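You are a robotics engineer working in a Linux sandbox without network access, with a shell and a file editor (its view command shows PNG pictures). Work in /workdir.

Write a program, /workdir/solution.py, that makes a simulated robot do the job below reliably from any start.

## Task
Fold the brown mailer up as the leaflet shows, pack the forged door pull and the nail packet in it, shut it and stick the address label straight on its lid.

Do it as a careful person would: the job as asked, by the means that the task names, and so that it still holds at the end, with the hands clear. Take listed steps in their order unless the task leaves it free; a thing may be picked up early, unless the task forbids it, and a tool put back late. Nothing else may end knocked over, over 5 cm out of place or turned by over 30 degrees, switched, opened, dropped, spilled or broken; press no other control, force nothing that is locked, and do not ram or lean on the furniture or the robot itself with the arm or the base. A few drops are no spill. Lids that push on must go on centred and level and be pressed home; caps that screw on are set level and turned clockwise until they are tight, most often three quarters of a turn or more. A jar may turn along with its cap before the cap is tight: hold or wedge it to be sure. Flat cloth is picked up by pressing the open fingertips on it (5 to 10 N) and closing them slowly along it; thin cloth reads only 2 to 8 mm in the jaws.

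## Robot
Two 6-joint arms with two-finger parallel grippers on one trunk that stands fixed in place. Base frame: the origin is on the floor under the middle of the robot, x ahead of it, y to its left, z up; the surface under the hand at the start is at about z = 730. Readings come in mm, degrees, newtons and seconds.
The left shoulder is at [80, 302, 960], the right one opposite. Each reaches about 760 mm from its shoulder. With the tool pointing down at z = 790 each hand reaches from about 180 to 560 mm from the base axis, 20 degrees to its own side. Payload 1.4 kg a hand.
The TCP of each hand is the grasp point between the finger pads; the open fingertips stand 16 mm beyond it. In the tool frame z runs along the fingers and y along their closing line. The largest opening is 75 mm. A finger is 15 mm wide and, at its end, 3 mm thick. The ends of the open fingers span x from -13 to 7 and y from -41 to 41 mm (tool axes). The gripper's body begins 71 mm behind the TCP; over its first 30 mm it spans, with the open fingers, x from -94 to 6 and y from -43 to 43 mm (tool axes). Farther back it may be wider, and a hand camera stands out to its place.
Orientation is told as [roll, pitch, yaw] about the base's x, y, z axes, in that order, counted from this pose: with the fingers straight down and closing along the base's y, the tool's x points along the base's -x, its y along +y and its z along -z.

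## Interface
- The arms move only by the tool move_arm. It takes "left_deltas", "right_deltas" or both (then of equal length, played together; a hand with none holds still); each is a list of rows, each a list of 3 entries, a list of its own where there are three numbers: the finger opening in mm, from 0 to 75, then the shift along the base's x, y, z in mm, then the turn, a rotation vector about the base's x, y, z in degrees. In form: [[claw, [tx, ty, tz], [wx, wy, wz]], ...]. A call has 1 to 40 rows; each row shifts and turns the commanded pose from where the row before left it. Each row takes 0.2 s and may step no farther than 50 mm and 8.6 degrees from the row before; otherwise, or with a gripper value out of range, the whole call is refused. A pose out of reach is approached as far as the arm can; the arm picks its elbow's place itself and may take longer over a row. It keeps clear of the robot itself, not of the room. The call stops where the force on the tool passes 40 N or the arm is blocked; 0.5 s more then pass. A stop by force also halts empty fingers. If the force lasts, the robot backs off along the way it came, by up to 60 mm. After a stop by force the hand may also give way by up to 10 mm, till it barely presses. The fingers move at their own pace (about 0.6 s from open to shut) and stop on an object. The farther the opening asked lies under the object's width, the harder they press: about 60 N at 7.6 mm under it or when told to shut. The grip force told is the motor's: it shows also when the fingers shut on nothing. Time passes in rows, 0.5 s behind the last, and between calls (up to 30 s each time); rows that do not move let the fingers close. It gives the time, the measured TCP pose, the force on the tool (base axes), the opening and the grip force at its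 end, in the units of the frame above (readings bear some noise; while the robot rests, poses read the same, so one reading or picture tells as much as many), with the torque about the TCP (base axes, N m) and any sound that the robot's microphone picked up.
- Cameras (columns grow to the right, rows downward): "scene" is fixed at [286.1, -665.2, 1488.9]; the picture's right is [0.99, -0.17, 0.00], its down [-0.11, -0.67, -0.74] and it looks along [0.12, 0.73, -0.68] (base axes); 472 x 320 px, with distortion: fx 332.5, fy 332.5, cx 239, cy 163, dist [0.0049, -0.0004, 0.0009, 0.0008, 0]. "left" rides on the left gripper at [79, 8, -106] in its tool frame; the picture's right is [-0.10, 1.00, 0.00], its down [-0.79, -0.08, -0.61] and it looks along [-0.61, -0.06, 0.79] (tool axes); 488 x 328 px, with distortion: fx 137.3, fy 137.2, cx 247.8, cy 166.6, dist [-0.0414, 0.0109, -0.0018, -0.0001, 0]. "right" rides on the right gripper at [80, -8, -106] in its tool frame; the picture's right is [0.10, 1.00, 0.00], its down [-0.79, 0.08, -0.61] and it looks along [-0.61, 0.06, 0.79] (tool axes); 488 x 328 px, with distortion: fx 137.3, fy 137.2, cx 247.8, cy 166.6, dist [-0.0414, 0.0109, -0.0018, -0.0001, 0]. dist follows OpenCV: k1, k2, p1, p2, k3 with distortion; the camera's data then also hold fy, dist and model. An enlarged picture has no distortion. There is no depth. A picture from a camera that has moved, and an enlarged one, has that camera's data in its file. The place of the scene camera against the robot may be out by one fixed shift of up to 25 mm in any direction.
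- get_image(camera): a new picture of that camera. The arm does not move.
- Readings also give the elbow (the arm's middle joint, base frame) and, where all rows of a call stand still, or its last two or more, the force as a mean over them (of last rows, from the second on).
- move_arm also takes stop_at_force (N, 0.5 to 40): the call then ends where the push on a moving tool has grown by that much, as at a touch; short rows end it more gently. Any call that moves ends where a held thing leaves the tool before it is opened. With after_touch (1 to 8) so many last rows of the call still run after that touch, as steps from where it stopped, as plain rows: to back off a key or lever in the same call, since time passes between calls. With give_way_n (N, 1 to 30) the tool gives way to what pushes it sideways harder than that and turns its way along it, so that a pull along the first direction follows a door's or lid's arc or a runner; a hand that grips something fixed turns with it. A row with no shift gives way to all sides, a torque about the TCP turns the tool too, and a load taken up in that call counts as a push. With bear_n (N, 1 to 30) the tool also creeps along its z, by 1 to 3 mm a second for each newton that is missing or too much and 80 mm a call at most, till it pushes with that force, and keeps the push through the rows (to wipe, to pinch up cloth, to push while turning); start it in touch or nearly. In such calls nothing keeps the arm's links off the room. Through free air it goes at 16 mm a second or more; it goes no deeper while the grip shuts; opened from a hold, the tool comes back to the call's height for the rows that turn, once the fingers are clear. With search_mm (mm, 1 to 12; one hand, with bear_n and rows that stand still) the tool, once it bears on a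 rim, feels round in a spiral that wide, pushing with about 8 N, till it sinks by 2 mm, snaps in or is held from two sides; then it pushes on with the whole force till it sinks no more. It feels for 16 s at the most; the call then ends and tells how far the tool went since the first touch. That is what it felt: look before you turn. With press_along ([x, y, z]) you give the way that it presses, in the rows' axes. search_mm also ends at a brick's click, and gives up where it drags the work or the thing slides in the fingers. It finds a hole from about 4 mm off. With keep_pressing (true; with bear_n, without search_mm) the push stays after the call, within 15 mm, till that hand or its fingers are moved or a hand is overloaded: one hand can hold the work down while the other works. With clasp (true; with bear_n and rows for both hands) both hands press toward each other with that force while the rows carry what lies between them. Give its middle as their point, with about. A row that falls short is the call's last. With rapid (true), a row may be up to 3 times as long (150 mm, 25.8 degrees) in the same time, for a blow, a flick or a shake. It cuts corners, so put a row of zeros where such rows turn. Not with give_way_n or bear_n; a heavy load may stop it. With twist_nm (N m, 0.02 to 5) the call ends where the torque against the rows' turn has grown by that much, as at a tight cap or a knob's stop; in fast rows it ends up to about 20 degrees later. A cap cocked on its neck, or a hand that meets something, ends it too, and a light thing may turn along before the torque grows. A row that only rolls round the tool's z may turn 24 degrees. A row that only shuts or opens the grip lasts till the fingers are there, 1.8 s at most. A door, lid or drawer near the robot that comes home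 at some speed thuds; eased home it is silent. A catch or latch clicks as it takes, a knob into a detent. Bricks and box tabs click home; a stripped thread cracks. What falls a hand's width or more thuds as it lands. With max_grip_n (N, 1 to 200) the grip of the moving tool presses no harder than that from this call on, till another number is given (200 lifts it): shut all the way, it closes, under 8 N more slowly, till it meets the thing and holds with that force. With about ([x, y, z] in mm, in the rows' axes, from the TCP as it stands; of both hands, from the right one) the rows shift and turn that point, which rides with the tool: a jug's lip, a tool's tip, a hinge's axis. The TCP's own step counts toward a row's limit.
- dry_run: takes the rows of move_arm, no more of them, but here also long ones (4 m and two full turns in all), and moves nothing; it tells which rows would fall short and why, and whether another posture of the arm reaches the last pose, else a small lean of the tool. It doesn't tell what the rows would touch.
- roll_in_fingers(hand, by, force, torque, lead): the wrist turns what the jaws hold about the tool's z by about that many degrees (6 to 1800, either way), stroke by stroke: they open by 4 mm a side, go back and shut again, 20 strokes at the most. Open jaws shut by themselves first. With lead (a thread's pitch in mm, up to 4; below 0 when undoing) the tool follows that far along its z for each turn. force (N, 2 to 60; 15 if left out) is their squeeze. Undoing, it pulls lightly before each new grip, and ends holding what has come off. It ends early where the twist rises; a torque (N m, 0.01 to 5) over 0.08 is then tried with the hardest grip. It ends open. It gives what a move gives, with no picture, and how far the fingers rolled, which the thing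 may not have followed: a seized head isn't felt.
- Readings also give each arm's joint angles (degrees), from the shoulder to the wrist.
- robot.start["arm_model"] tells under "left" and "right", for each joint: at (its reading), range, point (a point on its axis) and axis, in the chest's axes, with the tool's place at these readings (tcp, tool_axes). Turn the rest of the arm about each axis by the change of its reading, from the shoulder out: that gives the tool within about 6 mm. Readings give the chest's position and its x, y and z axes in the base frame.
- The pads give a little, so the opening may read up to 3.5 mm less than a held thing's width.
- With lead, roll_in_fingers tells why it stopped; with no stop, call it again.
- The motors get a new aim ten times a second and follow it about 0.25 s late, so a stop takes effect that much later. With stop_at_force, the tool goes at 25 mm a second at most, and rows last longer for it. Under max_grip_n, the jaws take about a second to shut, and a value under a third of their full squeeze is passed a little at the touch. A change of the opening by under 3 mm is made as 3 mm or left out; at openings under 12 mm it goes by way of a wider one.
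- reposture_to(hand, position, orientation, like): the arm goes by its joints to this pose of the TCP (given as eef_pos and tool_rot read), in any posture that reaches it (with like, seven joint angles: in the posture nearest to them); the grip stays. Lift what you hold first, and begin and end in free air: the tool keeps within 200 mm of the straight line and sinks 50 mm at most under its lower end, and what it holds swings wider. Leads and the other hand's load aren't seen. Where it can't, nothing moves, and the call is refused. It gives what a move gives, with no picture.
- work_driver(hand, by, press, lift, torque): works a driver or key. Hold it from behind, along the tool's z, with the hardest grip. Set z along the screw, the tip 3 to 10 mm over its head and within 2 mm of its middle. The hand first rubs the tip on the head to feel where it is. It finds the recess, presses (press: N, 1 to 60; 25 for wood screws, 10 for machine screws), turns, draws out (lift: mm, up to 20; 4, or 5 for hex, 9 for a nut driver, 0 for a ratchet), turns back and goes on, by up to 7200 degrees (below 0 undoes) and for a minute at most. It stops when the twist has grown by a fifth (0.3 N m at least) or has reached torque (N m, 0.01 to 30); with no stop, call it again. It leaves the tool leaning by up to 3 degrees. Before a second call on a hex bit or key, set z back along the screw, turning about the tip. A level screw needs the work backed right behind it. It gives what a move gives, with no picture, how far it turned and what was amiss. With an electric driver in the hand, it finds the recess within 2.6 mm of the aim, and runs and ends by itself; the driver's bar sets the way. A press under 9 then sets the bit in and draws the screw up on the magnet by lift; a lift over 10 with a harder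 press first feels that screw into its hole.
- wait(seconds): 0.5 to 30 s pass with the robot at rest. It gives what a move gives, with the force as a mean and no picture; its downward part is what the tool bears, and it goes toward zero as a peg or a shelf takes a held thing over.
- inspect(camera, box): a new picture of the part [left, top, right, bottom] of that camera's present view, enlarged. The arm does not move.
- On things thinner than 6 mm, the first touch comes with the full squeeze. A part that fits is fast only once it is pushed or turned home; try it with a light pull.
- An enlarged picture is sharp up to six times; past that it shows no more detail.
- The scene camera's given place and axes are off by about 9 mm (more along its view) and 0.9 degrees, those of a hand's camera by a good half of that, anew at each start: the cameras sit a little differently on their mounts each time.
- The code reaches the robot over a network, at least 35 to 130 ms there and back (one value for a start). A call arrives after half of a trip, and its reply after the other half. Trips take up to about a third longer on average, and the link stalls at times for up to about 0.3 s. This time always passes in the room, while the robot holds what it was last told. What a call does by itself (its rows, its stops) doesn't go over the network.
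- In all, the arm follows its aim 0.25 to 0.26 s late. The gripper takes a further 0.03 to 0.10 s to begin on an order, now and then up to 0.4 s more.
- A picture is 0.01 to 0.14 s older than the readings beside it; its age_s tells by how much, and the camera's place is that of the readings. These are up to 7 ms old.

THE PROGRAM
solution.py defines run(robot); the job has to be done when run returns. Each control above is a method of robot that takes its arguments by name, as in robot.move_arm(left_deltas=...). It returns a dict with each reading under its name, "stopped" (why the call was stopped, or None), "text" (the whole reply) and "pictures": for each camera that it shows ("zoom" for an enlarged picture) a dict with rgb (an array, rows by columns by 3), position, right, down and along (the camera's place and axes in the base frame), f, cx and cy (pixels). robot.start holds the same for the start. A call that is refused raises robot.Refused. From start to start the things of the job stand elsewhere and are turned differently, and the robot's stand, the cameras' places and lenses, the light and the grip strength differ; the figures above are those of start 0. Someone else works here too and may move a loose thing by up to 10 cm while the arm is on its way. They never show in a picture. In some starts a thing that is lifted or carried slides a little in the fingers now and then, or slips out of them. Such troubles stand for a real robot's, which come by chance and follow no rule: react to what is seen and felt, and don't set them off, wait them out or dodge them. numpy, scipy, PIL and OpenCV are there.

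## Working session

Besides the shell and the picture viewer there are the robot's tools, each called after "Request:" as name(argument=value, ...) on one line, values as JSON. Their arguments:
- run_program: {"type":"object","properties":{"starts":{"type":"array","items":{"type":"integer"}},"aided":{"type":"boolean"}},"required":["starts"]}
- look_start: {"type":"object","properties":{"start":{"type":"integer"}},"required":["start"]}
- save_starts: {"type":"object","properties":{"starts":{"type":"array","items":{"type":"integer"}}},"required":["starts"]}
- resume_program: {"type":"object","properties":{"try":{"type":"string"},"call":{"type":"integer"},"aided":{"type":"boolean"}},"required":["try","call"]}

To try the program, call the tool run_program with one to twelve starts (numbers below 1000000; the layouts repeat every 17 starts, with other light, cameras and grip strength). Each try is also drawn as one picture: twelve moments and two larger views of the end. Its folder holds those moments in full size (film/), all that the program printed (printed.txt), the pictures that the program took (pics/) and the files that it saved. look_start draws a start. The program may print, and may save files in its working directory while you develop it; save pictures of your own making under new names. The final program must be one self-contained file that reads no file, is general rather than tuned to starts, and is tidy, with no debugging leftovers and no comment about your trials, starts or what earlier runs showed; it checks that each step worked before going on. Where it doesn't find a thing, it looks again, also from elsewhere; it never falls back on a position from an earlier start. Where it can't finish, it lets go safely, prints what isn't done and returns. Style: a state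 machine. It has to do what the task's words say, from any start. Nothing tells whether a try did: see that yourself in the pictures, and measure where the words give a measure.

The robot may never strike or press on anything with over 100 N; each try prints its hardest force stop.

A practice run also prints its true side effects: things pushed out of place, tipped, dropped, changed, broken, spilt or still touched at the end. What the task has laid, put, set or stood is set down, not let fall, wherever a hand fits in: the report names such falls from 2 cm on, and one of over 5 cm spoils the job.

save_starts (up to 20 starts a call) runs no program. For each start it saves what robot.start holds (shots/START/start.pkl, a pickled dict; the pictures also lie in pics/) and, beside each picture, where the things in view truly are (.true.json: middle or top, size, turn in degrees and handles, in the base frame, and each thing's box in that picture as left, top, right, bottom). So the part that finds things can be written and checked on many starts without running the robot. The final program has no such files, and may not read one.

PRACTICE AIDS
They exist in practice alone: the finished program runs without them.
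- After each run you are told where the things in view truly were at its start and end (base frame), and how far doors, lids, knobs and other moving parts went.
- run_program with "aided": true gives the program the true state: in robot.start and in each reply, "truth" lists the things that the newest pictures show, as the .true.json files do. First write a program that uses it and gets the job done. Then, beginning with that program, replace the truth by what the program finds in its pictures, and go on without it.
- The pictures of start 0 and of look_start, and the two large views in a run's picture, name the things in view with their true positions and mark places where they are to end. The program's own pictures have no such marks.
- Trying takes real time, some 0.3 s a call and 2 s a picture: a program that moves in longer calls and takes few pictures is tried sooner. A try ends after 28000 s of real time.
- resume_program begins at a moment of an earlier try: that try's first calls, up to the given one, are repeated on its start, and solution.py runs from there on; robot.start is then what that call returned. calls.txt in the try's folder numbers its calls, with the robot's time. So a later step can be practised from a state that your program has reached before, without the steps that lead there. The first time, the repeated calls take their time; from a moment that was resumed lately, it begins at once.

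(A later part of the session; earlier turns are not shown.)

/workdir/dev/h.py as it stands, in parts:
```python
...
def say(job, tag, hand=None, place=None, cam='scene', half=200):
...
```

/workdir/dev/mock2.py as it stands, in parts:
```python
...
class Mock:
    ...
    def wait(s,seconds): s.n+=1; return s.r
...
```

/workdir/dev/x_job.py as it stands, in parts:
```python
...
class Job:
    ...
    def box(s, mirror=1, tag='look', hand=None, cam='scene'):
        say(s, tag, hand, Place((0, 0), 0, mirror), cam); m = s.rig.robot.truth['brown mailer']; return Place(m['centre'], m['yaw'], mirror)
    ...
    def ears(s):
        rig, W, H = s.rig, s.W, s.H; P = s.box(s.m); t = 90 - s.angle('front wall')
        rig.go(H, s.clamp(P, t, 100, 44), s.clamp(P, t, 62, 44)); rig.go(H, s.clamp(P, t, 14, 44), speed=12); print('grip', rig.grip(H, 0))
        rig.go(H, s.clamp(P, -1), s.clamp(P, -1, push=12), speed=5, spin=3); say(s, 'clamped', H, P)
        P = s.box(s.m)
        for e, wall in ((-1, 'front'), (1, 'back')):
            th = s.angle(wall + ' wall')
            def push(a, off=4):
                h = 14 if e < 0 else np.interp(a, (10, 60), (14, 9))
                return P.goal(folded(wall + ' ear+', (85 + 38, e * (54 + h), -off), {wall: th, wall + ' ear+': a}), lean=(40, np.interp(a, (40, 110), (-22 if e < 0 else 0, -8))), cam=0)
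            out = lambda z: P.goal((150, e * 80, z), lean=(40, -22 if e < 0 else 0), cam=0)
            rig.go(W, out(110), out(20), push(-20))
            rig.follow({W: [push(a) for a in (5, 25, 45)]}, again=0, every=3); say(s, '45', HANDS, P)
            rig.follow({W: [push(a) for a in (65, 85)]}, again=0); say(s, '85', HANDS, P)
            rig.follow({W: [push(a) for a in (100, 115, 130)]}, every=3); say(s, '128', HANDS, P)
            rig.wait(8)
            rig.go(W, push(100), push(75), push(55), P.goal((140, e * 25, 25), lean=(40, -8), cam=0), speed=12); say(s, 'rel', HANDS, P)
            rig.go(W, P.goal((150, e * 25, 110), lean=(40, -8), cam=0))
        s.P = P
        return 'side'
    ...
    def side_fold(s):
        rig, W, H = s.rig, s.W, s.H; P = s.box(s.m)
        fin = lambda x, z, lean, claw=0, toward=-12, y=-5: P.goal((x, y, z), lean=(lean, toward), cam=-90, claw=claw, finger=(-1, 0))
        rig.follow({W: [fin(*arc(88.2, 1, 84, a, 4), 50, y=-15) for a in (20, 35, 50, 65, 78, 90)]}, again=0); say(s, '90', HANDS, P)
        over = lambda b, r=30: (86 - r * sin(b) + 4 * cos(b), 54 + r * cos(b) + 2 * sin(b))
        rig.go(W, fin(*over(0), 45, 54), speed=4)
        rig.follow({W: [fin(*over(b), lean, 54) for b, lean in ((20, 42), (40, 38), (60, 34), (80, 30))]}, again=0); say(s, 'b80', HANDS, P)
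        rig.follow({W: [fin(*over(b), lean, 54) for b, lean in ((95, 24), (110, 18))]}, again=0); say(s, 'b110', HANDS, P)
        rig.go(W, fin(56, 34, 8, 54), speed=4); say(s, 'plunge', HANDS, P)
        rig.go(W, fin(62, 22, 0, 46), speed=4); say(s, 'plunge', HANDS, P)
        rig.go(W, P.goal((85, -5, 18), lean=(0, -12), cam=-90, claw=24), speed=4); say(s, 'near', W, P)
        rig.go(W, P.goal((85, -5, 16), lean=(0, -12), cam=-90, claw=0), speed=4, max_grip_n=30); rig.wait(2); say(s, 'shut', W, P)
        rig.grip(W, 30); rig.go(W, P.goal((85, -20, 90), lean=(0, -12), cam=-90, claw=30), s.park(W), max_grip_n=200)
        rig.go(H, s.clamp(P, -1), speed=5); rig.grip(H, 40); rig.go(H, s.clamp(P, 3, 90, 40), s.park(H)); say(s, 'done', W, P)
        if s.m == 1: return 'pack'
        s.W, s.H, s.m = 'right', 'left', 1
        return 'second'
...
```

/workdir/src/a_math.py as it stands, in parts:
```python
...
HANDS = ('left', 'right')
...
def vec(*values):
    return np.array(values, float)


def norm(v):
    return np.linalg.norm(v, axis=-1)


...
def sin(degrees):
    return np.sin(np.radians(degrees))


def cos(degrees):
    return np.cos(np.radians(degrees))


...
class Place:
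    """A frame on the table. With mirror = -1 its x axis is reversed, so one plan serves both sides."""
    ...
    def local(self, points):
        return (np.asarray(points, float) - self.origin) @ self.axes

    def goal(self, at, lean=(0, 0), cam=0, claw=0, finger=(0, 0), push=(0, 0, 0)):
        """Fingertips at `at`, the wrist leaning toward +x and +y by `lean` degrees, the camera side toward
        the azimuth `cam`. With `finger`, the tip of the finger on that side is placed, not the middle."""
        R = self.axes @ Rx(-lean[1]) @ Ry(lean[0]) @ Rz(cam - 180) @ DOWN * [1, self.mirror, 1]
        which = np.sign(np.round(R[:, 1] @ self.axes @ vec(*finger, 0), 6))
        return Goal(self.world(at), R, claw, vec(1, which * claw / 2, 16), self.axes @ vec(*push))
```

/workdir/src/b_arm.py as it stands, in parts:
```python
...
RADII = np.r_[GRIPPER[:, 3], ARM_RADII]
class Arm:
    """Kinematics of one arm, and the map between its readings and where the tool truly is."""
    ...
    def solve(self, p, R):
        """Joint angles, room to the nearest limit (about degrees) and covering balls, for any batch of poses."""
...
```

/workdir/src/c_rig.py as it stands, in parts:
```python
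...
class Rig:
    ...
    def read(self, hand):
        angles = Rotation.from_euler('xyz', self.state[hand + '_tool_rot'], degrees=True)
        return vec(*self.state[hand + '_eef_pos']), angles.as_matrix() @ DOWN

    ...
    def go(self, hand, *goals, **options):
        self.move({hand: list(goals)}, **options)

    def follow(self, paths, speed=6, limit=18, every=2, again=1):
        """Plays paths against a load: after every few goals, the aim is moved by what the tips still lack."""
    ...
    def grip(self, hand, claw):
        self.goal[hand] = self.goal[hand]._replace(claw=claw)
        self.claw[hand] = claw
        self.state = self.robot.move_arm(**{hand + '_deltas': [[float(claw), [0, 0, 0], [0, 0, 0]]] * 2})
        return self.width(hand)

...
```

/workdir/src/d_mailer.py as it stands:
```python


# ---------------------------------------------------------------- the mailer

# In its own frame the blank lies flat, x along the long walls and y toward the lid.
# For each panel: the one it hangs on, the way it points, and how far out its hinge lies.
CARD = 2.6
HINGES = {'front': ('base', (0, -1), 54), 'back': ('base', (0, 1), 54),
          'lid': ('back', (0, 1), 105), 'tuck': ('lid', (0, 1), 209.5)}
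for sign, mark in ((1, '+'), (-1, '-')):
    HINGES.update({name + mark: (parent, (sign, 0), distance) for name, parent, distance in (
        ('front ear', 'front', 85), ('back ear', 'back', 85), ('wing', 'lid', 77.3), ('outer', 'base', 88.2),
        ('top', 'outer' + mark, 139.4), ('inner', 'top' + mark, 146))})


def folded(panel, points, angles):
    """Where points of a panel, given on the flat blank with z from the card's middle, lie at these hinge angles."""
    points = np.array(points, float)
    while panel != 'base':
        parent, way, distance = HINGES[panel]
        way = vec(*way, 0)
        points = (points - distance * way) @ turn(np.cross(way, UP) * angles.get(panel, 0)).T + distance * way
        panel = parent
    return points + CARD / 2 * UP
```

View /workdir/v/m.png

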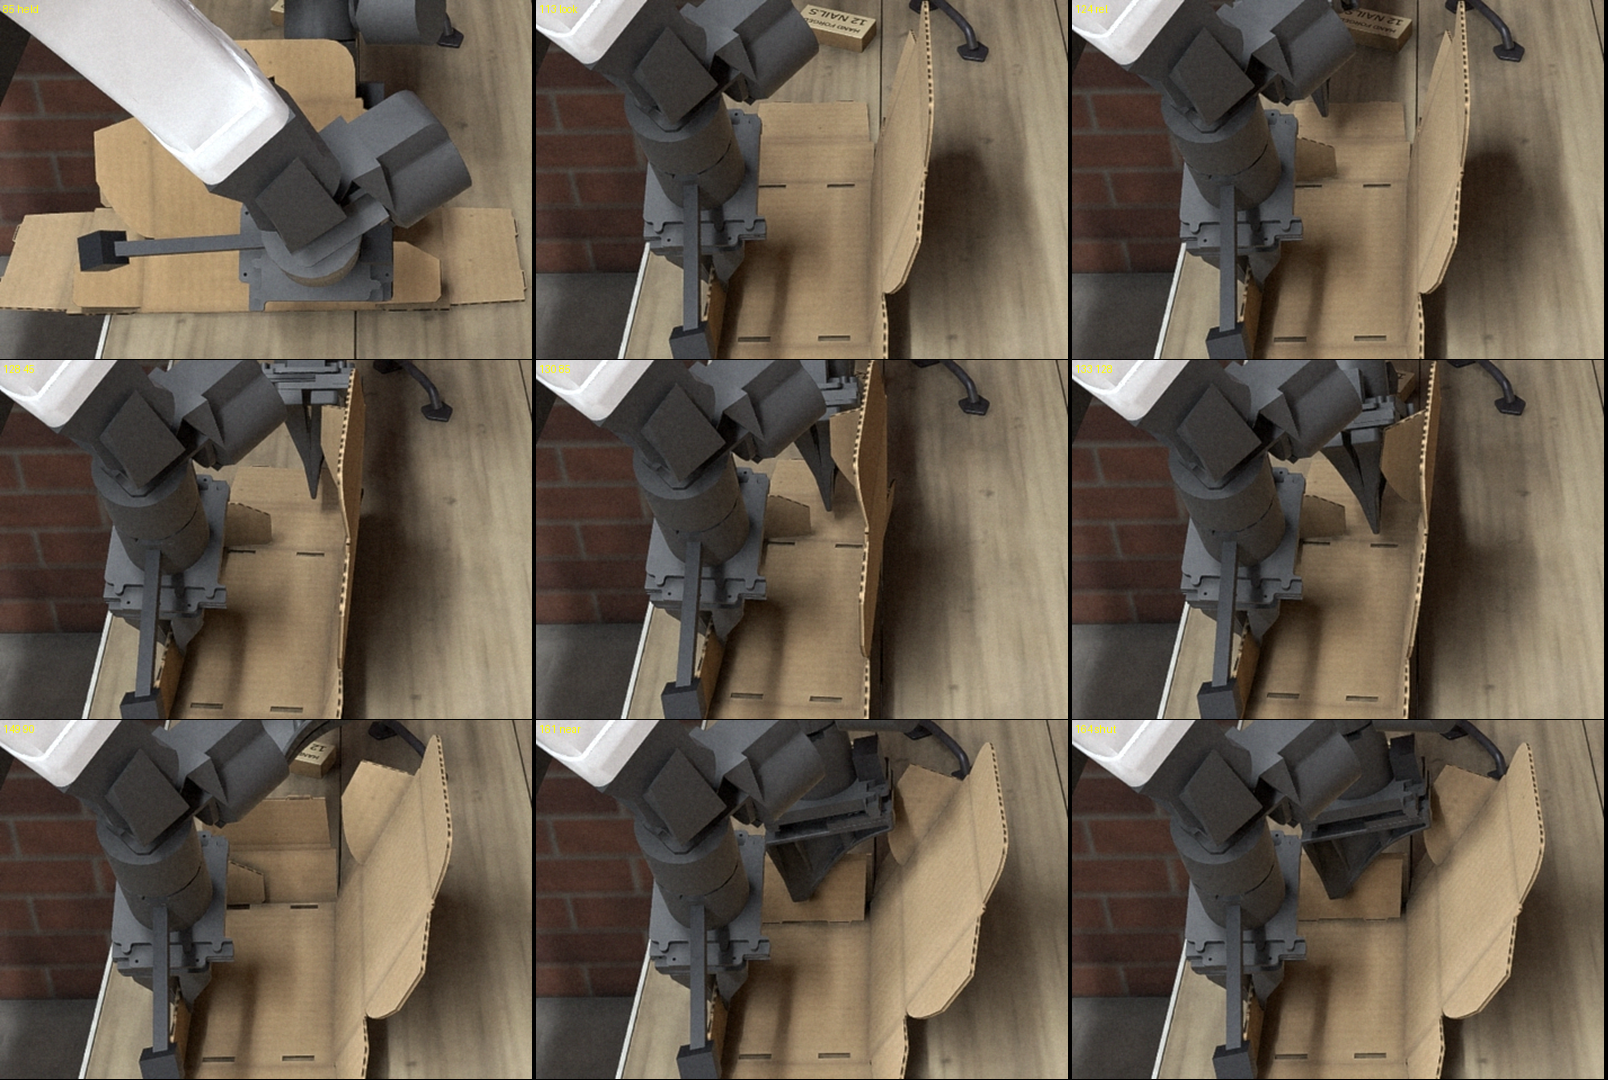

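```bash
cd /workdir
cat >> src/d_mailer.py <<'E'


def both(half):
    return vec(*half, *[(-x, y) for x, y in half[::-1]])


PANELS = {'base': both([(88.2, -54), (88.2, 54)]),
          'front': both([(0, -94.3), (7.6, -97.4), (10.7, -105), (85, -105), (85, -54)]),
          'back': both([(85, 54), (85, 105)]),
          'lid': both([(77.3, 105), (77.3, 209.5)]),
          'tuck': both([(72.5, 209.5), (72.5, 233), (71, 241), (66.6, 247.4), (60, 251.8), (52.5, 253.3)])}
EAR = vec((85, 57.3), (131, 57.3), (134.7, 61), (134.7, 87), (110.5, 100.7), (85, 103))
for sign, mark in ((1, '+'), (-1, '-')):
    PANELS.update({name + mark: np.array(outline, float) * [sign, 1] for name, outline in (
        ('front ear', EAR * [1, -1]), ('back ear', EAR),
        ('wing', [(77.3, 107.3), (85, 109), (97.5, 118), (108, 132), (118.7, 151), (118.7, 187.5), (77.3, 201.5)]),
        ('outer', [(88.2, -55.3), (139.4, -55.3), (139.4, 55.3), (88.2, 55.3)]),
        ('top', [(139.4, -51.3), (146, -51), (146, 51), (139.4, 51.3)]),
        ('inner', [(146, -51), (195, -48), (195, 48), (146, 51)]))})
E
cat > dev/clear.py <<'E'
"""offline clearance: gripper point cloud against the hinged panels"""
import pickle, numpy as np
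for f in ('a_math','b_arm','c_rig','d_mailer'): exec(open(f'/workdir/src/{f}.py').read())
from scipy.spatial import cKDTree
from matplotlib.path import Path as _P
E
python3 -c "import matplotlib" 2>&1; cat > dev/clear.py <<'E'
"""offline clearance: gripper point cloud against the hinged panels"""
import pickle, numpy as np
for f in ('a_math','b_arm','c_rig','d_mailer'): exec(open(f'/workdir/src/{f}.py').read())
from scipy.spatial import cKDTree
np.set_printoptions(precision=0, suppress=True, linewidth=200)
ST=pickle.load(open('/workdir/shots/9/start.pkl','rb')); ARMS={h:Arm(ST,h) for h in HANDS}
def fill(poly,step=2.5):
    poly=np.array(poly,np.float32); lo,hi=poly.min(0),poly.max(0)
    G=[(x,y) for x in np.arange(lo[0],hi[0],step) for y in np.arange(lo[1],hi[1],step) if cv2.pointPolygonTest(poly,(float(x),float(y)),False)>0]
    for a,b in zip(poly,np.roll(poly,-1,0)): G+=list(np.linspace(a,b,int(norm(b-a)/step)+2))
    return np.array(G,float)
FLAT={n:np.c_[fill(p),np.zeros(len(fill(p)))] for n,p in PANELS.items()}
PLATE=fill([(7,16),(-5,16),(-20,-2),(-40,-25),(-55,-39),(-75,-50),(-93,-54),(-93,-74),(7,-74)],6)
def boxpts(a,b,step=8):
    G=np.array(np.meshgrid(*[np.linspace(l,h,int((h-l)/step)+2) for l,h in zip(a,b)])).reshape(3,-1).T
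    return G[((G==a)|(G==b)).any(1)]
BODY=np.vstack([boxpts((-94,-43,-95),(6,43,-75)),boxpts((70,-15,-137),(100,15,-107)),boxpts((0,-5,-130),(70,5,-120)),[(-43+30*cos(a),30*sin(a),z) for a in range(0,360,15) for z in range(-160,-94,8)]])
def cloud(g):
    t=np.interp(-PLATE[:,1],[-16,0,10,22,38,55],[2,5,7,11,17,25])
    F=np.vstack([np.c_[PLATE[:,0],s*(g.claw/2+k*t),PLATE[:,1]] for s in(1,-1) for k in(0,1)])
    L=np.vstack([F,BODY]); return (L-g.tip)@g.R.T+g.p, L
class Scene:
    def __init__(s,angles): s.T={n:cKDTree(folded(n,p,angles)) for n,p in FLAT.items()}
    def gaps(s,g,P,free=(),tipfree=12):
        """gap to each panel; for panels in free, points within tipfree of the tip level are ignored"""
        W,L=cloud(g); X=P.local(W); out={}
        for n,T in s.T.items():
            m=L[:,2]<16-tipfree if n in free else np.ones(len(L),bool)
            out[n]=T.query(X[m],distance_upper_bound=40)[0].min()-1.3
        return out,X
def kin(h,g):
    q,room,B=ARMS[h].solve(g.p-g.R@g.tip,g.R); low=B[:,2]<980
    return room,(B[low,0]-RADII[low]).min()-170,B
def armgap(a,b): return (norm(a[:,None]-b)-RADII[:,None]-RADII).min()
E
cat > /tmp/e.py <<'E'
exec(open('/workdir/dev/clear.py').read())
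P=Place((390,40),-90,-1)
H=P.goal((-40,-54,14),lean=(-25,0),cam=180); HB=kin('right',H)[2]
for e,wall,th in((1,'back',79),(-1,'front',90)):
  for a in(-15,20,50,90,135):
    A={'front':90,'back':79,'lid':-4,'tuck':10,'front ear+':80,wall+' ear+':a}; S=Scene(A); at=folded(wall+' ear+',(123,e*66,-4),A); R=[]
    for lx in range(10,56,10):
      for ly in range(-40,21,10):
        for cam in range(-180,61,30):
          g=P.goal(at,lean=(lx,ly),cam=cam); room,body,B=kin('left',g)
          if room<8 or body<0: continue
          G,X=S.gaps(g,P,free=(wall+' ear+',)); ear=G.pop(wall+' ear+'); G.pop('base');G.pop('outer+')
          far=X[X[:,0]>205]; item=far[:,2].min()-32 if len(far) else 99
          w=min(G,key=G.get); sc=min(G[w],armgap(B,HB),item+10,room,body+10,ear*5+8,X[:,2].min()+10)
          R.append((round(sc),lx,ly,cam,w,round(min(G[w],99)),round(min(ear,99))))
    R.sort(reverse=True); print(wall,a,at,R[:7])
E
time python3 /tmp/e.py
```

```text
Traceback (most recent call last):
  File "<string>", line 1, in <module>
    import matplotlib
ModuleNotFoundError: No module named 'matplotlib'
back -15 [121.  70.  10.] [(19, 20, -40, -150, 'top+', 20, 3), (16, 30, -40, 0, 'top+', 16, 4), (16, 20, -40, 0, 'front ear+', 16, 3), (15, 30, -30, 0, 'wing+', 15, 2), (15, 10, -30, -180, 'top+', 17, 1), (14, 10, -40, -150, 'top+', 21, 1), (13, 30, -40, -150, 'top+', 18, 2)]
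back 20 [122.  47.  15.] [(15, 10, -40, -30, 'top+', 15, 2), (14, 40, 20, -60, 'top+', 17, 1), (14, 10, -40, -180, 'top+', 14, 2), (13, 50, 20, -30, 'top+', 14, 4), (13, 50, 20, -60, 'top+', 16, 2), (13, 50, 10, -60, 'top+', 15, 1), (13, 50, -20, -90, 'top+', 15, 1)]
back 50 [112.  30.  18.] [(22, 50, 0, -90, 'top+', 25, 5), (20, 50, -10, -90, 'top+', 24, 4), (18, 50, -20, -90, 'top+', 22, 4), (18, 40, 10, -90, 'wing+', 18, 4), (18, 40, 0, -90, 'wing+', 18, 2), (18, 40, -30, -90, 'wing+', 20, 2), (17, 50, 20, -60, 'top+', 23, 8)]
back 90 [89. 19. 20.] [(15, 20, 0, -180, 'wing+', 15, 3), (14, 40, 0, -120, 'wing+', 14, 8), (14, 40, -10, -120, 'front ear+', 14, 8), (14, 20, -10, -180, 'front ear+', 14, 3), (13, 50, -20, -120, 'front ear+', 14, 11), (13, 50, -30, -120, 'front ear+', 13, 11), (13, 40, -20, -120, 'front ear+', 13, 8)]
back 135 [61. 27. 19.] [(19, 30, -10, 30, 'front ear+', 22, 6), (18, 40, -10, 30, 'front ear+', 18, 8), (17, 40, -10, 0, 'wing+', 17, 2), (16, 30, -20, 30, 'front ear+', 16, 8), (15, 30, -10, -180, 'front ear+', 17, 6), (15, 30, -20, 0, 'front ear+', 15, 2), (15, 20, -40, -60, 'front ear+', 15, 2)]
front -15 [121. -68.  13.] [(16, 50, 0, -90, 'top+', 17, 2), (14, 30, -20, -120, 'top+', 19, 1), (13, 50, 10, -60, 'top+', 20, 1), (13, 40, -30, -120, 'top+', 19, 1), (13, 30, -30, -150, 'top+', 19, 1), (13, 10, -20, 0, 'front', 18, 1), (12, 10, -30, -30, 'front', 19, 2)]
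front 20 [122. -45.  13.] [(16, 40, 0, -90, 'top+', 17, 2), (16, 40, -30, -120, 'top+', 16, 3), (15, 40, -20, -120, 'top+', 15, 2), (15, 10, -20, -150, 'top+', 15, 3), (15, 10, -30, -150, 'top+', 15, 4), (14, 50, 0, -90, 'top+', 16, 1), (14, 40, -20, 30, 'top+', 14, 4)]
front 50 [112. -27.  13.] [(22, 20, -20, -120, 'top+', 23, 3), (21, 40, -30, -120, 'top+', 21, 7), (21, 30, -20, -120, 'top+', 21, 5), (21, 30, -30, -120, 'top+', 22, 5), (21, 20, -10, -120, 'top+', 22, 3), (21, 20, -30, -120, 'top+', 24, 4), (21, 10, -30, -150, 'top+', 21, 4)]
front 90 [ 89. -16.  13.] [(22, 40, -20, -120, 'front', 29, 8), (22, 30, -10, -120, 'wing+', 23, 5), (22, 30, -20, -120, 'front', 26, 5), (21, 40, -30, -120, 'front', 26, 8), (20, 50, -20, -90, 'wing+', 27, 10), (20, 40, -20, -90, 'wing+', 25, 8), (20, 40, -40, -120, 'front', 22, 8)]
front 135 [ 61. -24.  13.] [(20, 30, 10, -150, 'inner+', 20, 4), (18, 20, 10, -150, 'back ear+', 18, 2), (15, 40, 20, 0, 'lid', 18, 2), (15, 30, 20, -180, 'inner+', 15, 6), (14, 50, -20, -120, 'front', 14, 3), (14, 30, 10, -180, 'inner+', 20, 4), (13, 40, 0, -30, 'front', 13, 3)]
real	0m10.913s
user	0m10.978s
sys	0m0.044s
```

```bash
cd /workdir; cat > /tmp/e.py <<'E'
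exec(open('/workdir/dev/clear.py').read())
P=Place((390,40),-90,-1)
H=P.goal((-40,-54,14),lean=(-25,0),cam=180); HB=kin('right',H)[2]
import sys
lid=float(sys.argv[1])
for e,wall in((1,'back'),(-1,'front')):
  T={}
  AS=(-15,10,35,60,90,115,135)
  for a in AS:
    SS=[]
    for bw in((76,86) if e>0 else (78,)):
      A={'front':90,'back':bw,'lid':lid,'tuck':10,'front ear+':80,wall+' ear+':a}; SS.append((Scene(A),folded(wall+' ear+',(123,e*68,-4),A)))
    for lx in (25,32,40,46,52):
      for ly in range(-30,21,10):
        for cam in (-150,-135,-120,-105,-90,-75,-60,-30,0):
          sc=99
          for S,at in SS:
            g=P.goal(at,lean=(lx,ly),cam=cam); room,body,B=kin('left',g)
            if room<5 or body<-5: sc=-1;break
            G,X=S.gaps(g,P,free=(wall+' ear+',)); ear=G.pop(wall+' ear+'); [G.pop(k) for k in('base','outer+','top+','inner+')]
            far=X[X[:,0]>205]; item=far[:,2].min()-32 if len(far) else 99
            sc=min(sc,min(G.values()),armgap(B,HB),item+10,room,body+15,ear*6+8,X[:,2].min()+8)
          T.setdefault((lx,ly,cam),[]).append(round(sc))
  print(wall)
  for k in sorted(T,key=lambda k:-min(T[k][:5]))[:5]: print('  early',k,T[k])
  for k in sorted(T,key=lambda k:-min(T[k][3:]))[:5]: print('  late',k,T[k])
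E
(python3 /tmp/e.py -4 > /tmp/o1 &  python3 /tmp/e.py -22 > /tmp/o2; wait); cat /tmp/o1 /tmp/o2
```

```text
back
  early (46, -30, -105) [10, 9, 11, 21, 9, 0, 0]
  early (40, -30, -120) [8, 10, 8, 18, 9, 5, -1]
  early (32, -20, -150) [8, 10, 7, 10, 8, 7, 8]
  early (32, -30, -135) [6, 6, 6, 8, 7, 1, 6]
  early (32, -20, -135) [10, 8, 6, 8, 9, 6, 0]
  late (32, -20, -150) [8, 10, 7, 10, 8, 7, 8]
  late (52, -30, -120) [1, 5, 6, 9, 11, 7, 7]
  late (32, -20, 0) [-1, 4, 7, 7, 7, 6, 12]
  late (46, -10, 0) [1, 3, 6, 6, 7, 7, 7]
  late (25, -20, -150) [8, 7, 3, 6, 6, 9, 5]
front
  early (40, -30, -135) [16, 16, 16, 17, 18, 17, 5]
  early (32, -30, -150) [15, 14, 15, 15, 15, 11, 1]
  early (40, -30, -120) [14, 19, 21, 21, 21, 15, 6]
  early (52, 0, -90) [15, 14, 15, 15, 14, 2, 1]
  early (46, -30, -120) [13, 13, 13, 16, 21, 18, 9]
  late (25, 0, -150) [5, 8, 17, 17, 21, 21, 14]
  late (25, 0, -135) [5, 11, 15, 21, 21, 17, 14]
  late (46, -20, -120) [8, 15, 16, 16, 16, 22, 13]
  late (40, -10, -120) [8, 15, 15, 18, 19, 19, 12]
  late (46, -20, -105) [11, 6, 20, 21, 21, 19, 12]
back
  early (46, -30, -105) [10, 9, 11, 21, 9, 6, 0]
  early (40, -30, -120) [8, 10, 8, 18, 9, 5, 1]
  early (32, -20, -150) [8, 10, 7, 10, 8, 7, 13]
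  early (25, -30, -105) [9, 6, 7, 9, 6, 3, 6]
  early (25, -10, -120) [7, 8, 6, 7, 7, -1, -1]
  late (32, -20, -150) [8, 10, 7, 10, 8, 7, 13]
  late (32, -10, -150) [3, 8, 7, 9, 10, 12, 7]
  late (52, -30, -120) [1, 5, 6, 9, 11, 7, 9]
  late (25, -20, -150) [8, 7, 3, 6, 6, 9, 16]
  late (32, -20, -135) [10, 8, 6, 8, 9, 6, 8]
front
  early (40, -30, -135) [16, 16, 16, 17, 18, 17, 5]
  early (32, -30, -150) [15, 14, 15, 15, 15, 11, 1]
  early (40, -30, -120) [14, 19, 21, 21, 21, 15, 6]
  early (52, 0, -90) [15, 14, 15, 15, 16, 5, 1]
  early (46, -30, -120) [13, 13, 13, 16, 21, 18, 9]
  late (40, -10, -105) [5, 16, 18, 22, 22, 16, 17]
  late (40, -10, -90) [6, 12, 17, 21, 21, 18, 16]
  late (46, -10, -90) [8, 10, 21, 21, 21, 19, 16]
  late (25, 0, -135) [5, 11, 15, 21, 21, 21, 15]
  late (40, -10, -120) [8, 15, 15, 18, 19, 21, 15]
```

```bash
cd /workdir; python3 - <<'E'
s=open('dev/x_job.py').read()
old=s[s.index("            def push(a, off=4):"):s.index("            rig.follow({W: [push(a) for a in (5, 25, 45)]}")]
new='''            pose = dict(lean=(40, -22), cam=-120) if e < 0 else dict(lean=(32, -20), cam=-150)
            def push(a, off=4):
                h = 14 if e < 0 else np.interp(a, (10, 60), (14, 10))
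                return P.goal(folded(wall + ' ear+', (85 + 38, e * (54 + h), -off), {wall: th, wall + ' ear+': a}), **pose)
            out = lambda z: P.goal((155, e * 76, z), **pose)
            rig.go(W, out(110), out(25), push(-20))
'''
s=s.replace(old,new)
s=s.replace("P.goal((140, e * 25, 25), lean=(40, -8), cam=0), speed=12)","P.goal((140, e * 25, 25), **pose), speed=12)").replace("rig.go(W, P.goal((150, e * 25, 110), lean=(40, -8), cam=0))","rig.go(W, P.goal((165, e * 25, 110), **pose))")
old=s[s.index("        rig.go(W, fin(62, 22, 0, 46), speed=4)"):s.index("        rig.grip(W, 30); rig.go(W, P.goal((85, -20, 90)")]
new='''        rig.go(W, fin(60, 18, 0, 50), speed=4); say(s, 'plunge', HANDS, P)
        rig.go(W, P.goal((85, -5, 11), lean=(0, -12), cam=-90, claw=32), speed=3); say(s, 'near', W, P)
        rig.go(W, P.goal((85, -5, 12), lean=(0, -12), cam=-90, claw=22), P.goal((85, -5, 15), lean=(0, -12), cam=-90, claw=0), speed=2, max_grip_n=30); rig.wait(2); say(s, 'shut', W, P)
'''
s=s.replace(old,new)
open('dev/x_job.py','w').write(s)
E
STOP=second ./b 044_start9 106; python3 dev/mock2.py 2>&1 | tail -20
```

```text
 []
mock 170 calls 229 s
```

Request:
resume_program(try="044_start9", call=106, aided=true)

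```text
start 9: the program ran to its end; ended at 250 s after 64 calls; force stops 0; side effects: none; picture: runs/045_start9/film.png
truly, at the start (base frame, mm): brown mailer middle [415.0, 78.0, 731.0], turned -111.0 degrees; forged door pull middle [519.0, 365.0, 744.0], turned 118.0 degrees; brown mailer inside top [419.0, 77.0, 733.0], turned -111.0 degrees; nail packet middle [407.0, 354.0, 739.0], turned 157.0 degrees; address label middle [586.0, -218.0, 805.0], turned -87.0 degrees; brown mailer left front ear middle [381.0, 207.0, 731.0], turned to -0.0 degrees (shut 90.0, open 0.0); brown mailer right front ear middle [303.0, 5.0, 731.0], turned to -0.0 degrees (shut 90.0, open 0.0); brown mailer left inner wall middle [477.0, 238.0, 731.0], turned to 0.0 degrees (shut 90.0, open 0.0); brown mailer right inner wall middle [353.0, -82.0, 731.0], turned to 0.0 degrees (shut 90.0, open 0.0); brown mailer left wall top middle [466.0, 211.0, 731.0], turned to 0.0 degrees (shut 90.0, open 0.0); brown mailer right wall top middle [363.0, -55.0, 731.0], turned to 0.0 degrees (shut 90.0, open 0.0); brown mailer left outer wall middle [456.0, 184.0, 731.0], turned to -0.0 degrees (shut 90.0, open 0.0); brown mailer right outer wall middle [374.0, -28.0, 731.0], turned to -0.0 degrees (shut 90.0, open 0.0); brown mailer front wall middle [341.0, 107.0, 731.0], turned to 0.0 degrees (shut 90.0, open 0.0); brown mailer right back ear middle [449.0, -51.0, 731.0], turned to 0.0 degrees (shut 90.0, open 0.0); brown mailer left back ear middle [527.0, 151.0, 731.0], turned to 0.0 degrees (shut 90.0, open 0.0)
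truly, at the end (base frame, mm): brown mailer middle [399.0, 55.0, 731.0], turned -89.0 degrees; forged door pull middle [519.0, 365.0, 744.0], turned 118.0 degrees; brown mailer inside top [403.0, 55.0, 733.0], turned -89.0 degrees; nail packet middle [407.0, 354.0, 739.0], turned 157.0 degrees; address label middle [586.0, -218.0, 805.0], turned -87.0 degrees; brown mailer left inner wall middle [397.0, 156.0, 791.0], turned to 66.0 degrees (shut 90.0, open 0.0); brown mailer left wall top middle [396.0, 176.0, 774.0], turned to 31.9 degrees (shut 90.0, open 0.0); brown mailer left lid wing middle [477.0, 152.0, 833.0], turned to -1.3 degrees (shut 90.0, open 0.0); brown mailer left front ear middle [362.0, 144.0, 759.0], turned to 78.7 degrees (shut 90.0, open 0.0); brown mailer left outer wall middle [397.0, 160.0, 751.0], turned to 50.0 degrees (shut 90.0, open 0.0); brown mailer left back ear middle [433.0, 146.0, 760.0], turned to 76.7 degrees (shut 90.0, open 0.0); brown mailer right inner wall middle [402.0, -116.0, 734.0], turned to 1.3 degrees (shut 90.0, open 0.0); brown mailer tuck flap middle [495.0, 56.0, 904.0], turned to 10.8 degrees (shut 90.0, open 0.0); brown mailer right front ear middle [342.0, -55.0, 755.0], turned to -0.7 degrees (shut 90.0, open 0.0); brown mailer front wall middle [340.0, 54.0, 756.0], turned to 80.6 degrees (shut 90.0, open 0.0); brown mailer right wall top middle [401.0, -88.0, 732.0], turned to 1.3 degrees (shut 90.0, open 0.0)
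truly, parts that move: brown mailer left front ear turns from 90 (shut) to 0 (open) degrees: -0 at the start, -1.1 to 131 on the way, 78.7 at the end; brown mailer right front ear turns from 90 (shut) to 0 (open) degrees: -0 at the start, -1.1 to -0 on the way, -0.7 at the end; brown mailer left inner wall turns from 90 (shut) to 0 (open) degrees: 0 at the start, 0 to 123.6 on the way, 66 at the end; brown mailer right inner wall turns from 90 (shut) to 0 (open) degrees: 0 at the start, 0 to 1.4 on the way, 1.3 at the end; brown mailer left wall top turns from 90 (shut) to 0 (open) degrees: 0 at the start, 0 to 65.5 on the way, 31.9 at the end; brown mailer right wall top turns from 90 (shut) to 0 (open) degrees: 0 at the start, 0 to 1.9 on the way, 1.3 at the end; brown mailer left outer wall turns from 90 (shut) to 0 (open) degrees: -0 at the start, -0 to 90.6 on the way, 50 at the end; brown mailer right outer wall turns from 90 (shut) to 0 (open) degrees: -0 at the start, -0 to 2.5 on the way, 0.9 at the end
-56.   12.8][-41 -53  16] F[-1 -1 14] g2.0 | lfe77 fw89 rbe-5 lbe79 bw81 tf11 l-4 [393, 45, 732] -90 
#133 198s 128 l[64.9 25.8 17.6][65 23 17] F[ 2 -5  3] g0.0 r[-44.2 -56.   12.8][-40 -53  17] F[ 0 -1 14] g2.0 | lfe77 fw89 rbe-5 lbe124 bw77 tf11 l-4 [393, 45, 732] -90 
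#136 208s rel l[143.4  27.3  21.6][143  26  21] F[-2 -1 -3] g0.0 r[-44.  -56.1  12.8][-41 -53  17] F[-1  0 15] g2.0 | lfe77 fw89 rbe-5 lbe73 bw77 tf11 l-4 [393, 45, 732] -90 
== side @137
#140 214s tilt l[223.1  -7.8  49.3][223  -7  50] F[0 0 2] g0.0 r[-44.7 -54.9  30.9][-42 -52  33] F[ 3  4 -2] g2.0 | lfe77 fw82 rbe-5 lbe73 bw77 tf11 l-4 [389, 46, 748] -89 7
#142 217s under l[175.2 -10.3   8.4][175 -10   9] F[ 2 -1  2] g0.0 r[-44.4 -55.2  31.7][-43 -54  32] F[ 2  3 -4] g2.0 | lfe77 fw82 rbe-5 lbe73 bw77 tf11 l-4 [390, 47, 749] -89 8
#144 219s hold l[171.4 -14.    7.6][172 -13   8] F[2 0 2] g0.0 r[-42.9 -57.   12.3][-39 -54  17] F[-1 -2 19] g2.0 | lfe77 liw6 lwt7 low12 fw90 rbe-5 lbe73 bw77 tf11 l-4 [396, 51, 732] -89 
== side_fold @144
#145 219s look | lfe77 liw6 lwt7 low12 fw90 rbe-5 lbe73 bw77 tf11 l-4 [396, 51, 732] -89 
#149 226s 90 l[ 90.7 -19.2  86.7][ 92 -16  87] F[ 2  5 -2] g0.0 r[-44.1 -55.7  12.2][-40 -52  17] F[-2 -1 18] g2.0 | lfe89 liw6 lwt10 low82 fw90 rbe-5 lbe87 bw75 tf11 l-4 [396, 51, 731] -90 
#153 231s b80 l[57.4 -9.7 63.2][ 58 -11  63] F[ 3 -3  5] g53.4 r[-44.  -55.7  12.2][-39 -52  17] F[-1 -1 18] g2.0 | lfe90 liw12 lwt58 low90 fw90 rbe-5 lbe97 bw75 tf11 l-4 [396, 51, 731] -90 
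#155 232s b110 l[52.1 -9.  48.6][ 52 -11  48] F[ 2 -3  4] g53.6 r[-44.  -55.7  12.2][-39 -52  17] F[ 0 -1 18] g2.0 | lfe90 liw38 lwt65 low90 fw90 rbe-5 lbe99 bw76 tf11 l-4 [396, 51, 731] -90 
#157 233s plunge l[49.3 -6.9 37.4][ 50 -10  36] F[ 2 -6  5] g53.6 r[-43.9 -55.7  12.2][-39 -52  17] F[ 0 -1 18] g2.0 | lfe90 liw61 lwt60 low90 fw90 rbe-5 lbe96 bw76 tf11 l-4 [396, 51, 731] -90 
#159 235s plunge l[53.2 -5.6 20.2][54 -7 20] F[ 2 -3  4] g49.6 r[-43.9 -55.7  12.2][-39 -51  17] F[-1  0 18] g2.0 | lfe89 liw88 lwt55 low88 fw90 rbe-5 lbe89 bw76 tf11 l-4 [396, 51, 731] -90 
#161 236s near l[75.6 -5.  14.7][75 -3 16] F[0 0 7] g31.9 | lfe89 liw99 lwt52 low88 fw90 rbe-5 lbe89 bw77 tf11 l-4 [396, 51, 731] -90 
#164 240s shut l[84.5 -4.4 14.3][85 -5 14] F[-1  0 -2] g9.0 | lfe90 liw124 lwt55 low91 fw90 rbe-5 lbe90 bw79 tf11 l-4 [396, 51, 732] -90 
#170 250s done l[249.3 -94.2 218. ][249 -93 218] F[-1  2 -1] g29.9 | lfe79 liw66 lwt32 low50 fw81 rbe-5 lbe77 bw79 tf11 l-4 [399, 55, 731] -89 
== second @170
```

```bash
cd /workdir; head -14 runs/045_start9/printed.txt | cut -c1-200
```

```text
== ears @106
#107 159s look | fw81 rbe-5 lbe-5 bw79 tf11 l-4 [387, 41, 731] -90 
grip 2.0
#112 166s clamped r[-44.9 -54.9  13.3][-39 -50  18] F[ 2  1 15] g2.0 | fw89 rbe-5 lbe-5 bw79 tf11 l-4 [393, 46, 732] -90 
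#113 166s look | fw89 rbe-5 lbe-5 bw79 tf11 l-4 [393, 46, 732] -90 
#116 171s 45 l[115.9 -32.5  17. ][116 -35  17] F[ 1 -4  3] g0.0 r[-44.  -55.6  13. ][-40 -53  17] F[ 1 -2 15] g2.0 | lfe41 fw89 rbe-5 lbe-5 bw79 tf11 l-4 [394, 45, 732] -90 
#118 173s 85 l[ 94.7 -20.3  16.4][ 95 -22  16] F[ 2 -3  3] g0.0 r[-44.  -55.6  13. ][-40 -53  17] F[ 0 -2 15] g2.0 | lfe75 fw89 rbe-5 lbe-5 bw79 tf11 l-4 [394, 45, 732] -90 
#121 176s 128 l[ 65.4 -23.   16.1][ 66 -22  16] F[ 1  2 -2] g0.0 r[-44.1 -54.7  13. ][-40 -52  17] F[ 0 -2 14] g2.0 | lfe131 fw89 rbe-5 lbe-5 bw79 tf11 l-4 [393, 45, 732] -90 
#124 187s rel l[142.6 -22.9  21.5][143 -24  21] F[-2  0 -4] g0.0 r[-44.1 -54.8  12.9][-40 -51  17] F[ 0 -1 15] g2.0 | lfe77 fw89 rbe-5 lbe-5 bw79 tf11 l-4 [393, 45, 732] -90 
#128 193s 45 l[118.1  33.9  15.4][119  36  15] F[ 2  4 -4] g0.0 r[-44.3 -56.   12.8][-40 -53  17] F[ 0 -1 15] g2.0 | lfe77 fw89 rbe-5 lbe42 bw81 tf11 l-4 [393, 45, 732] -90 
#130 195s 85 l[96.3 16.9 16.7][97 19 16] F[ 1  4 -5] g0.0 r[-44.3 -56.   12.8][-41 -53  16] F[-1 -1 14] g2.0 | lfe77 fw89 rbe-5 lbe79 bw81 tf11 l-4 [393, 45, 732] -90 
#133 198s 128 l[64.9 25.8 17.6][65 23 17] F[ 2 -5  3] g0.0 r[-44.2 -56.   12.8][-40 -53  17] F[ 0 -1 14] g2.0 | lfe77 fw89 rbe-5 lbe124 bw77 tf11 l-4 [393, 45, 732] -90 
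#136 208s rel l[143.4  27.3  21.6][143  26  21] F[-2 -1 -3] g0.0 r[-44.  -56.1  12.8][-41 -53  17] F[-1  0 15] g2.0 | lfe77 fw89 rbe-5 lbe73 bw77 tf11 l-4 [393, 45, 732] -90 
== side @137
```

```bash
cd /workdir; python3 - <<'E'
s=open('dev/x_job.py').read()
old=s[s.index("        rig.go(W, P.goal((85, -5, 12), lean=(0, -12), cam=-90, claw=22)"):s.index("        rig.grip(W, 30); rig.go(W, P.goal((85, -20, 90)")]
new='''        rig.go(W, P.goal((85, -5, 14), lean=(0, -12), cam=-90, claw=22), P.goal((85, -5, 20), lean=(0, -12), cam=-90, claw=0), speed=2, max_grip_n=25); rig.wait(1); say(s, 'shut', W, P)
        return 'seat'
    def seat(s):
        rig, W, H = s.rig, s.W, s.H; P = s.box(s.m)
        for z in (17, 14, 11, 8):
            rig.go(W, P.goal((85, -5, z), lean=(0, -12), cam=-90, claw=0), speed=2); say(s, 'down', W, P)
'''
s=s.replace(old,new)
open('dev/x_job.py','w').write(s)
E
STOP=second ./b 045_start9 144; python3 dev/mock2.py 2>&1 | tail -20
```

```text
 []
mock 179 calls 251 s
```

Request:
resume_program(try="045_start9", call=144, aided=true)

```text
start 9: the program ran to its end; ended at 256 s after 35 calls; force stops 0; side effects: none; picture: runs/046_start9/film.png
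truly, at the start (base frame, mm): brown mailer middle [415.0, 78.0, 731.0], turned -111.0 degrees; forged door pull middle [519.0, 365.0, 744.0], turned 118.0 degrees; brown mailer inside top [419.0, 77.0, 733.0], turned -111.0 degrees; nail packet middle [407.0, 354.0, 739.0], turned 157.0 degrees; address label middle [586.0, -218.0, 805.0], turned -87.0 degrees; brown mailer left front ear middle [381.0, 207.0, 731.0], turned to -0.0 degrees (shut 90.0, open 0.0); brown mailer right front ear middle [303.0, 5.0, 731.0], turned to -0.0 degrees (shut 90.0, open 0.0); brown mailer left inner wall middle [477.0, 238.0, 731.0], turned to 0.0 degrees (shut 90.0, open 0.0); brown mailer right inner wall middle [353.0, -82.0, 731.0], turned to 0.0 degrees (shut 90.0, open 0.0); brown mailer left wall top middle [466.0, 211.0, 731.0], turned to 0.0 degrees (shut 90.0, open 0.0); brown mailer right wall top middle [363.0, -55.0, 731.0], turned to 0.0 degrees (shut 90.0, open 0.0); brown mailer left outer wall middle [456.0, 184.0, 731.0], turned to -0.0 degrees (shut 90.0, open 0.0); brown mailer right outer wall middle [374.0, -28.0, 731.0], turned to -0.0 degrees (shut 90.0, open 0.0); brown mailer front wall middle [341.0, 107.0, 731.0], turned to 0.0 degrees (shut 90.0, open 0.0); brown mailer right back ear middle [449.0, -51.0, 731.0], turned to 0.0 degrees (shut 90.0, open 0.0); brown mailer left back ear middle [527.0, 151.0, 731.0], turned to 0.0 degrees (shut 90.0, open 0.0)
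truly, at the end (base frame, mm): brown mailer middle [399.0, 55.0, 731.0], turned -89.0 degrees; forged door pull middle [519.0, 365.0, 744.0], turned 118.0 degrees; brown mailer inside top [403.0, 55.0, 733.0], turned -89.0 degrees; nail packet middle [407.0, 354.0, 739.0], turned 157.0 degrees; address label middle [586.0, -218.0, 805.0], turned -87.0 degrees; brown mailer left wall top middle [396.0, 176.0, 774.0], turned to 32.2 degrees (shut 90.0, open 0.0); brown mailer left inner wall middle [396.0, 154.0, 789.0], turned to 70.8 degrees (shut 90.0, open 0.0); brown mailer left lid wing middle [475.0, 152.0, 833.0], turned to -1.3 degrees (shut 90.0, open 0.0); brown mailer left front ear middle [361.0, 144.0, 759.0], turned to 78.9 degrees (shut 90.0, open 0.0); brown mailer left outer wall middle [396.0, 160.0, 751.0], turned to 50.6 degrees (shut 90.0, open 0.0); brown mailer left back ear middle [432.0, 146.0, 759.0], turned to 78.1 degrees (shut 90.0, open 0.0); brown mailer right inner wall middle [402.0, -116.0, 734.0], turned to 1.3 degrees (shut 90.0, open 0.0); brown mailer tuck flap middle [494.0, 57.0, 904.0], turned to 9.4 degrees (shut 90.0, open 0.0); brown mailer right front ear middle [343.0, -54.0, 755.0], turned to -0.7 degrees (shut 90.0, open 0.0); brown mailer front wall middle [340.0, 54.0, 756.0], turned to 80.6 degrees (shut 90.0, open 0.0); brown mailer lid middle [476.0, 57.0, 832.0], turned to -5.7 degrees (shut 90.0, open 0.0)
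truly, parts that move: brown mailer left front ear turns from 90 (shut) to 0 (open) degrees: -0 at the start, -1 to 131 on the way, 78.9 at the end; brown mailer right front ear turns from 90 (shut) to 0 (open) degrees: -0 at the start, -1 to -0 on the way, -0.7 at the end; brown mailer left inner wall turns from 90 (shut) to 0 (open) degrees: 0 at the start, 0 to 123.4 on the way, 70.8 at the end; brown mailer right inner wall turns from 90 (shut) to 0 (open) degrees: 0 at the start, 0 to 1.4 on the way, 1.3 at the end; brown mailer left wall top turns from 90 (shut) to 0 (open) degrees: 0 at the start, 0 to 66.5 on the way, 32.2 at the end; brown mailer right wall top turns from 90 (shut) to 0 (open) degrees: 0 at the start, 0 to 1.9 on the way, 1.2 at the end; brown mailer left outer wall turns from 90 (shut) to 0 (open) degrees: -0 at the start, -0 to 90.6 on the way, 50.6 at the end; brown mailer right outer wall turns from 90 (shut) to 0 (open) degrees: -0 at the start, -0 to 2.5 on the way, 0.9 at the end
== side_fold @144
#145 219s look | lfe77 liw6 lwt7 low12 fw90 rbe-5 lbe73 bw77 tf11 l-4 [396, 51, 732] -89 
#149 226s 90 l[ 90.6 -19.   86.7][ 91 -15  87] F[ 2  6 -2] g0.0 r[-44.1 -55.8  12.3][-40 -52  17] F[-1 -1 18] g2.0 | lfe89 liw6 lwt9 low82 fw90 rbe-5 lbe87 bw75 tf11 l-4 [396, 51, 731] -90 
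#153 231s b80 l[ 57.7 -10.1  62.8][ 58 -14  62] F[ 4 -6  4] g53.4 r[-44.  -55.8  12.3][-40 -52  17] F[-1 -1 17] g2.0 | lfe90 liw12 lwt58 low90 fw90 rbe-5 lbe97 bw75 tf11 l-4 [396, 51, 731] -90 
#155 232s b110 l[53.  -9.3 49.3][ 53 -11  49] F[ 3 -3  5] g53.6 r[-44.  -55.8  12.3][-40 -52  17] F[-1 -1 17] g2.0 | lfe90 liw34 lwt66 low90 fw90 rbe-5 lbe100 bw76 tf11 l-4 [396, 51, 731] -90 
#157 233s plunge l[51.  -7.5 37.6][ 52 -10  37] F[ 2 -5  4] g53.6 r[-43.9 -55.8  12.3][-39 -52  17] F[ 0 -2 19] g2.0 | lfe90 liw63 lwt60 low90 fw90 rbe-5 lbe96 bw76 tf11 l-4 [396, 51, 731] -90 
#159 234s plunge l[53.6 -5.1 20.1][54 -7 20] F[ 1 -3  5] g49.6 r[-43.9 -55.8  12.3][-40 -52  17] F[-1 -1 18] g2.0 | lfe89 liw88 lwt55 low88 fw90 rbe-5 lbe89 bw76 tf11 l-4 [396, 51, 731] -90 
#161 236s near l[75.8 -4.9 15. ][74 -3 17] F[-2  0  7] g31.9 | lfe89 liw99 lwt52 low88 fw90 rbe-5 lbe89 bw76 tf11 l-4 [396, 51, 731] -90 
#164 239s shut l[83.2 -3.6 16.8][ 86 -10  14] F[ 1 -5 -7] g12.2 | lfe90 liw122 lwt51 low90 fw92 rbe-5 lbe90 bw78 tf11 l-4 [396, 51, 734] -89 2
== seat @164
#165 239s look | lfe90 liw123 lwt52 low90 fw92 rbe-5 lbe90 bw78 tf11 l-4 [396, 51, 734] -89 2
#167 240s down l[83.4 -4.4 16.2][83 -4 16] F[-1  1  0] g9.6 | lfe90 liw123 lwt54 low91 fw92 rbe-5 lbe90 bw79 tf11 l-4 [396, 52, 734] -89 2
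#169 242s down l[84.1 -4.7 14.7][82 -1 17] F[-2  2  5] g9.0 | lfe90 liw122 lwt56 low90 fw92 rbe-5 lbe90 bw80 tf11 l-4 [396, 52, 733] -89 2
#171 243s down l[84.4 -5.  13.9][84 -5 15] F[ 1 -3 10] g8.7 | lfe90 liw122 lwt58 low90 fw92 rbe-5 lbe90 bw80 tf11 l-4 [396, 52, 733] -89 2
#173 244s down l[84.3 -5.1 12.7][82 -1 16] F[-1  0 15] g8.7 | lfe90 liw121 lwt59 low90 fw92 rbe-5 lbe90 bw81 tf11 l-4 [396, 52, 733] -89 1
#179 256s done l[249.9 -94.4 216.5][250 -94 216] F[ 0  1 -1] g29.6 | lfe79 liw71 lwt32 low51 fw81 rbe-5 lbe78 bw81 tf9 l-6 [399, 55, 731] -89 
== second @179
```

```bash
cd /workdir; cat > /tmp/e.py <<'E'
exec(open('/workdir/dev/clear.py').read())
for cy in (-10,40,110):
  P=Place((390,cy),-90,-1)
  W=P.goal((85,-5,15),lean=(0,-12),cam=-90,claw=9); WB=kin('left',W)[2]
  R=[]
  SS=[(Scene({'front':90,'back':bw,'lid':lid,'tuck':10}),bw) for bw,lid in((75,-12),(91,-4))]
  for x,h in((-70,30),(-90,35),(-100,35)):
    for lx in (-50,-40,-30,-20,-10):
      for ly in (10,20,30,40):
        for cam in range(-180,180,30):
          sc=99
          for S,bw in SS:
            g=P.goal(folded('back',(x,54+h,-5),{'back':bw}),lean=(lx,ly),cam=cam); room,body,B=kin('right',g)
            if room<5 or body<-5: sc=-1;break
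            G,X=S.gaps(g,P,free=('back','back ear-')); ear=min(G.pop('back'),G.pop('back ear-'))
            far=X[X[:,0]<-205]; item=far[:,2].min()-77 if len(far) else 99
            sc=min(sc,min(G.values()),armgap(B,WB),item+10,room,body+15,ear*6+8,X[:,2].min()+8)
          R.append((round(sc),x,lx,ly,cam))
  R.sort(reverse=True); print(cy,R[:10])
E
python3 /tmp/e.py
```

```text
-10 [(6, -90, -50, 20, -90), (6, -90, -50, 10, -90), (4, -90, -50, 20, -120), (4, -100, -40, 20, -90), (4, -100, -40, 10, -90), (2, -100, -40, 20, -120), (1, -70, -50, 30, -90), (0, -70, -30, 20, -60), (0, -70, -40, 20, -120), (0, -70, -40, 10, -90)]
40 [(6, -90, -50, 20, -90), (6, -90, -50, 10, -90), (4, -90, -50, 20, -120), (4, -100, -40, 20, -90), (4, -100, -40, 10, -90), (2, -100, -40, 20, -120), (1, -70, -50, 30, -90), (0, -70, -30, 20, -60), (0, -70, -40, 20, -120), (0, -70, -40, 10, -90)]
110 [(6, -90, -50, 20, -90), (6, -90, -50, 10, -90), (4, -90, -50, 20, -120), (4, -100, -40, 20, -90), (4, -100, -40, 10, -90), (2, -100, -40, 20, -120), (0, -70, -40, 10, -90), (0, -70, -50, 20, -120), (0, -70, -50, 10, -90), (0, -90, -40, 10, -120)]
```

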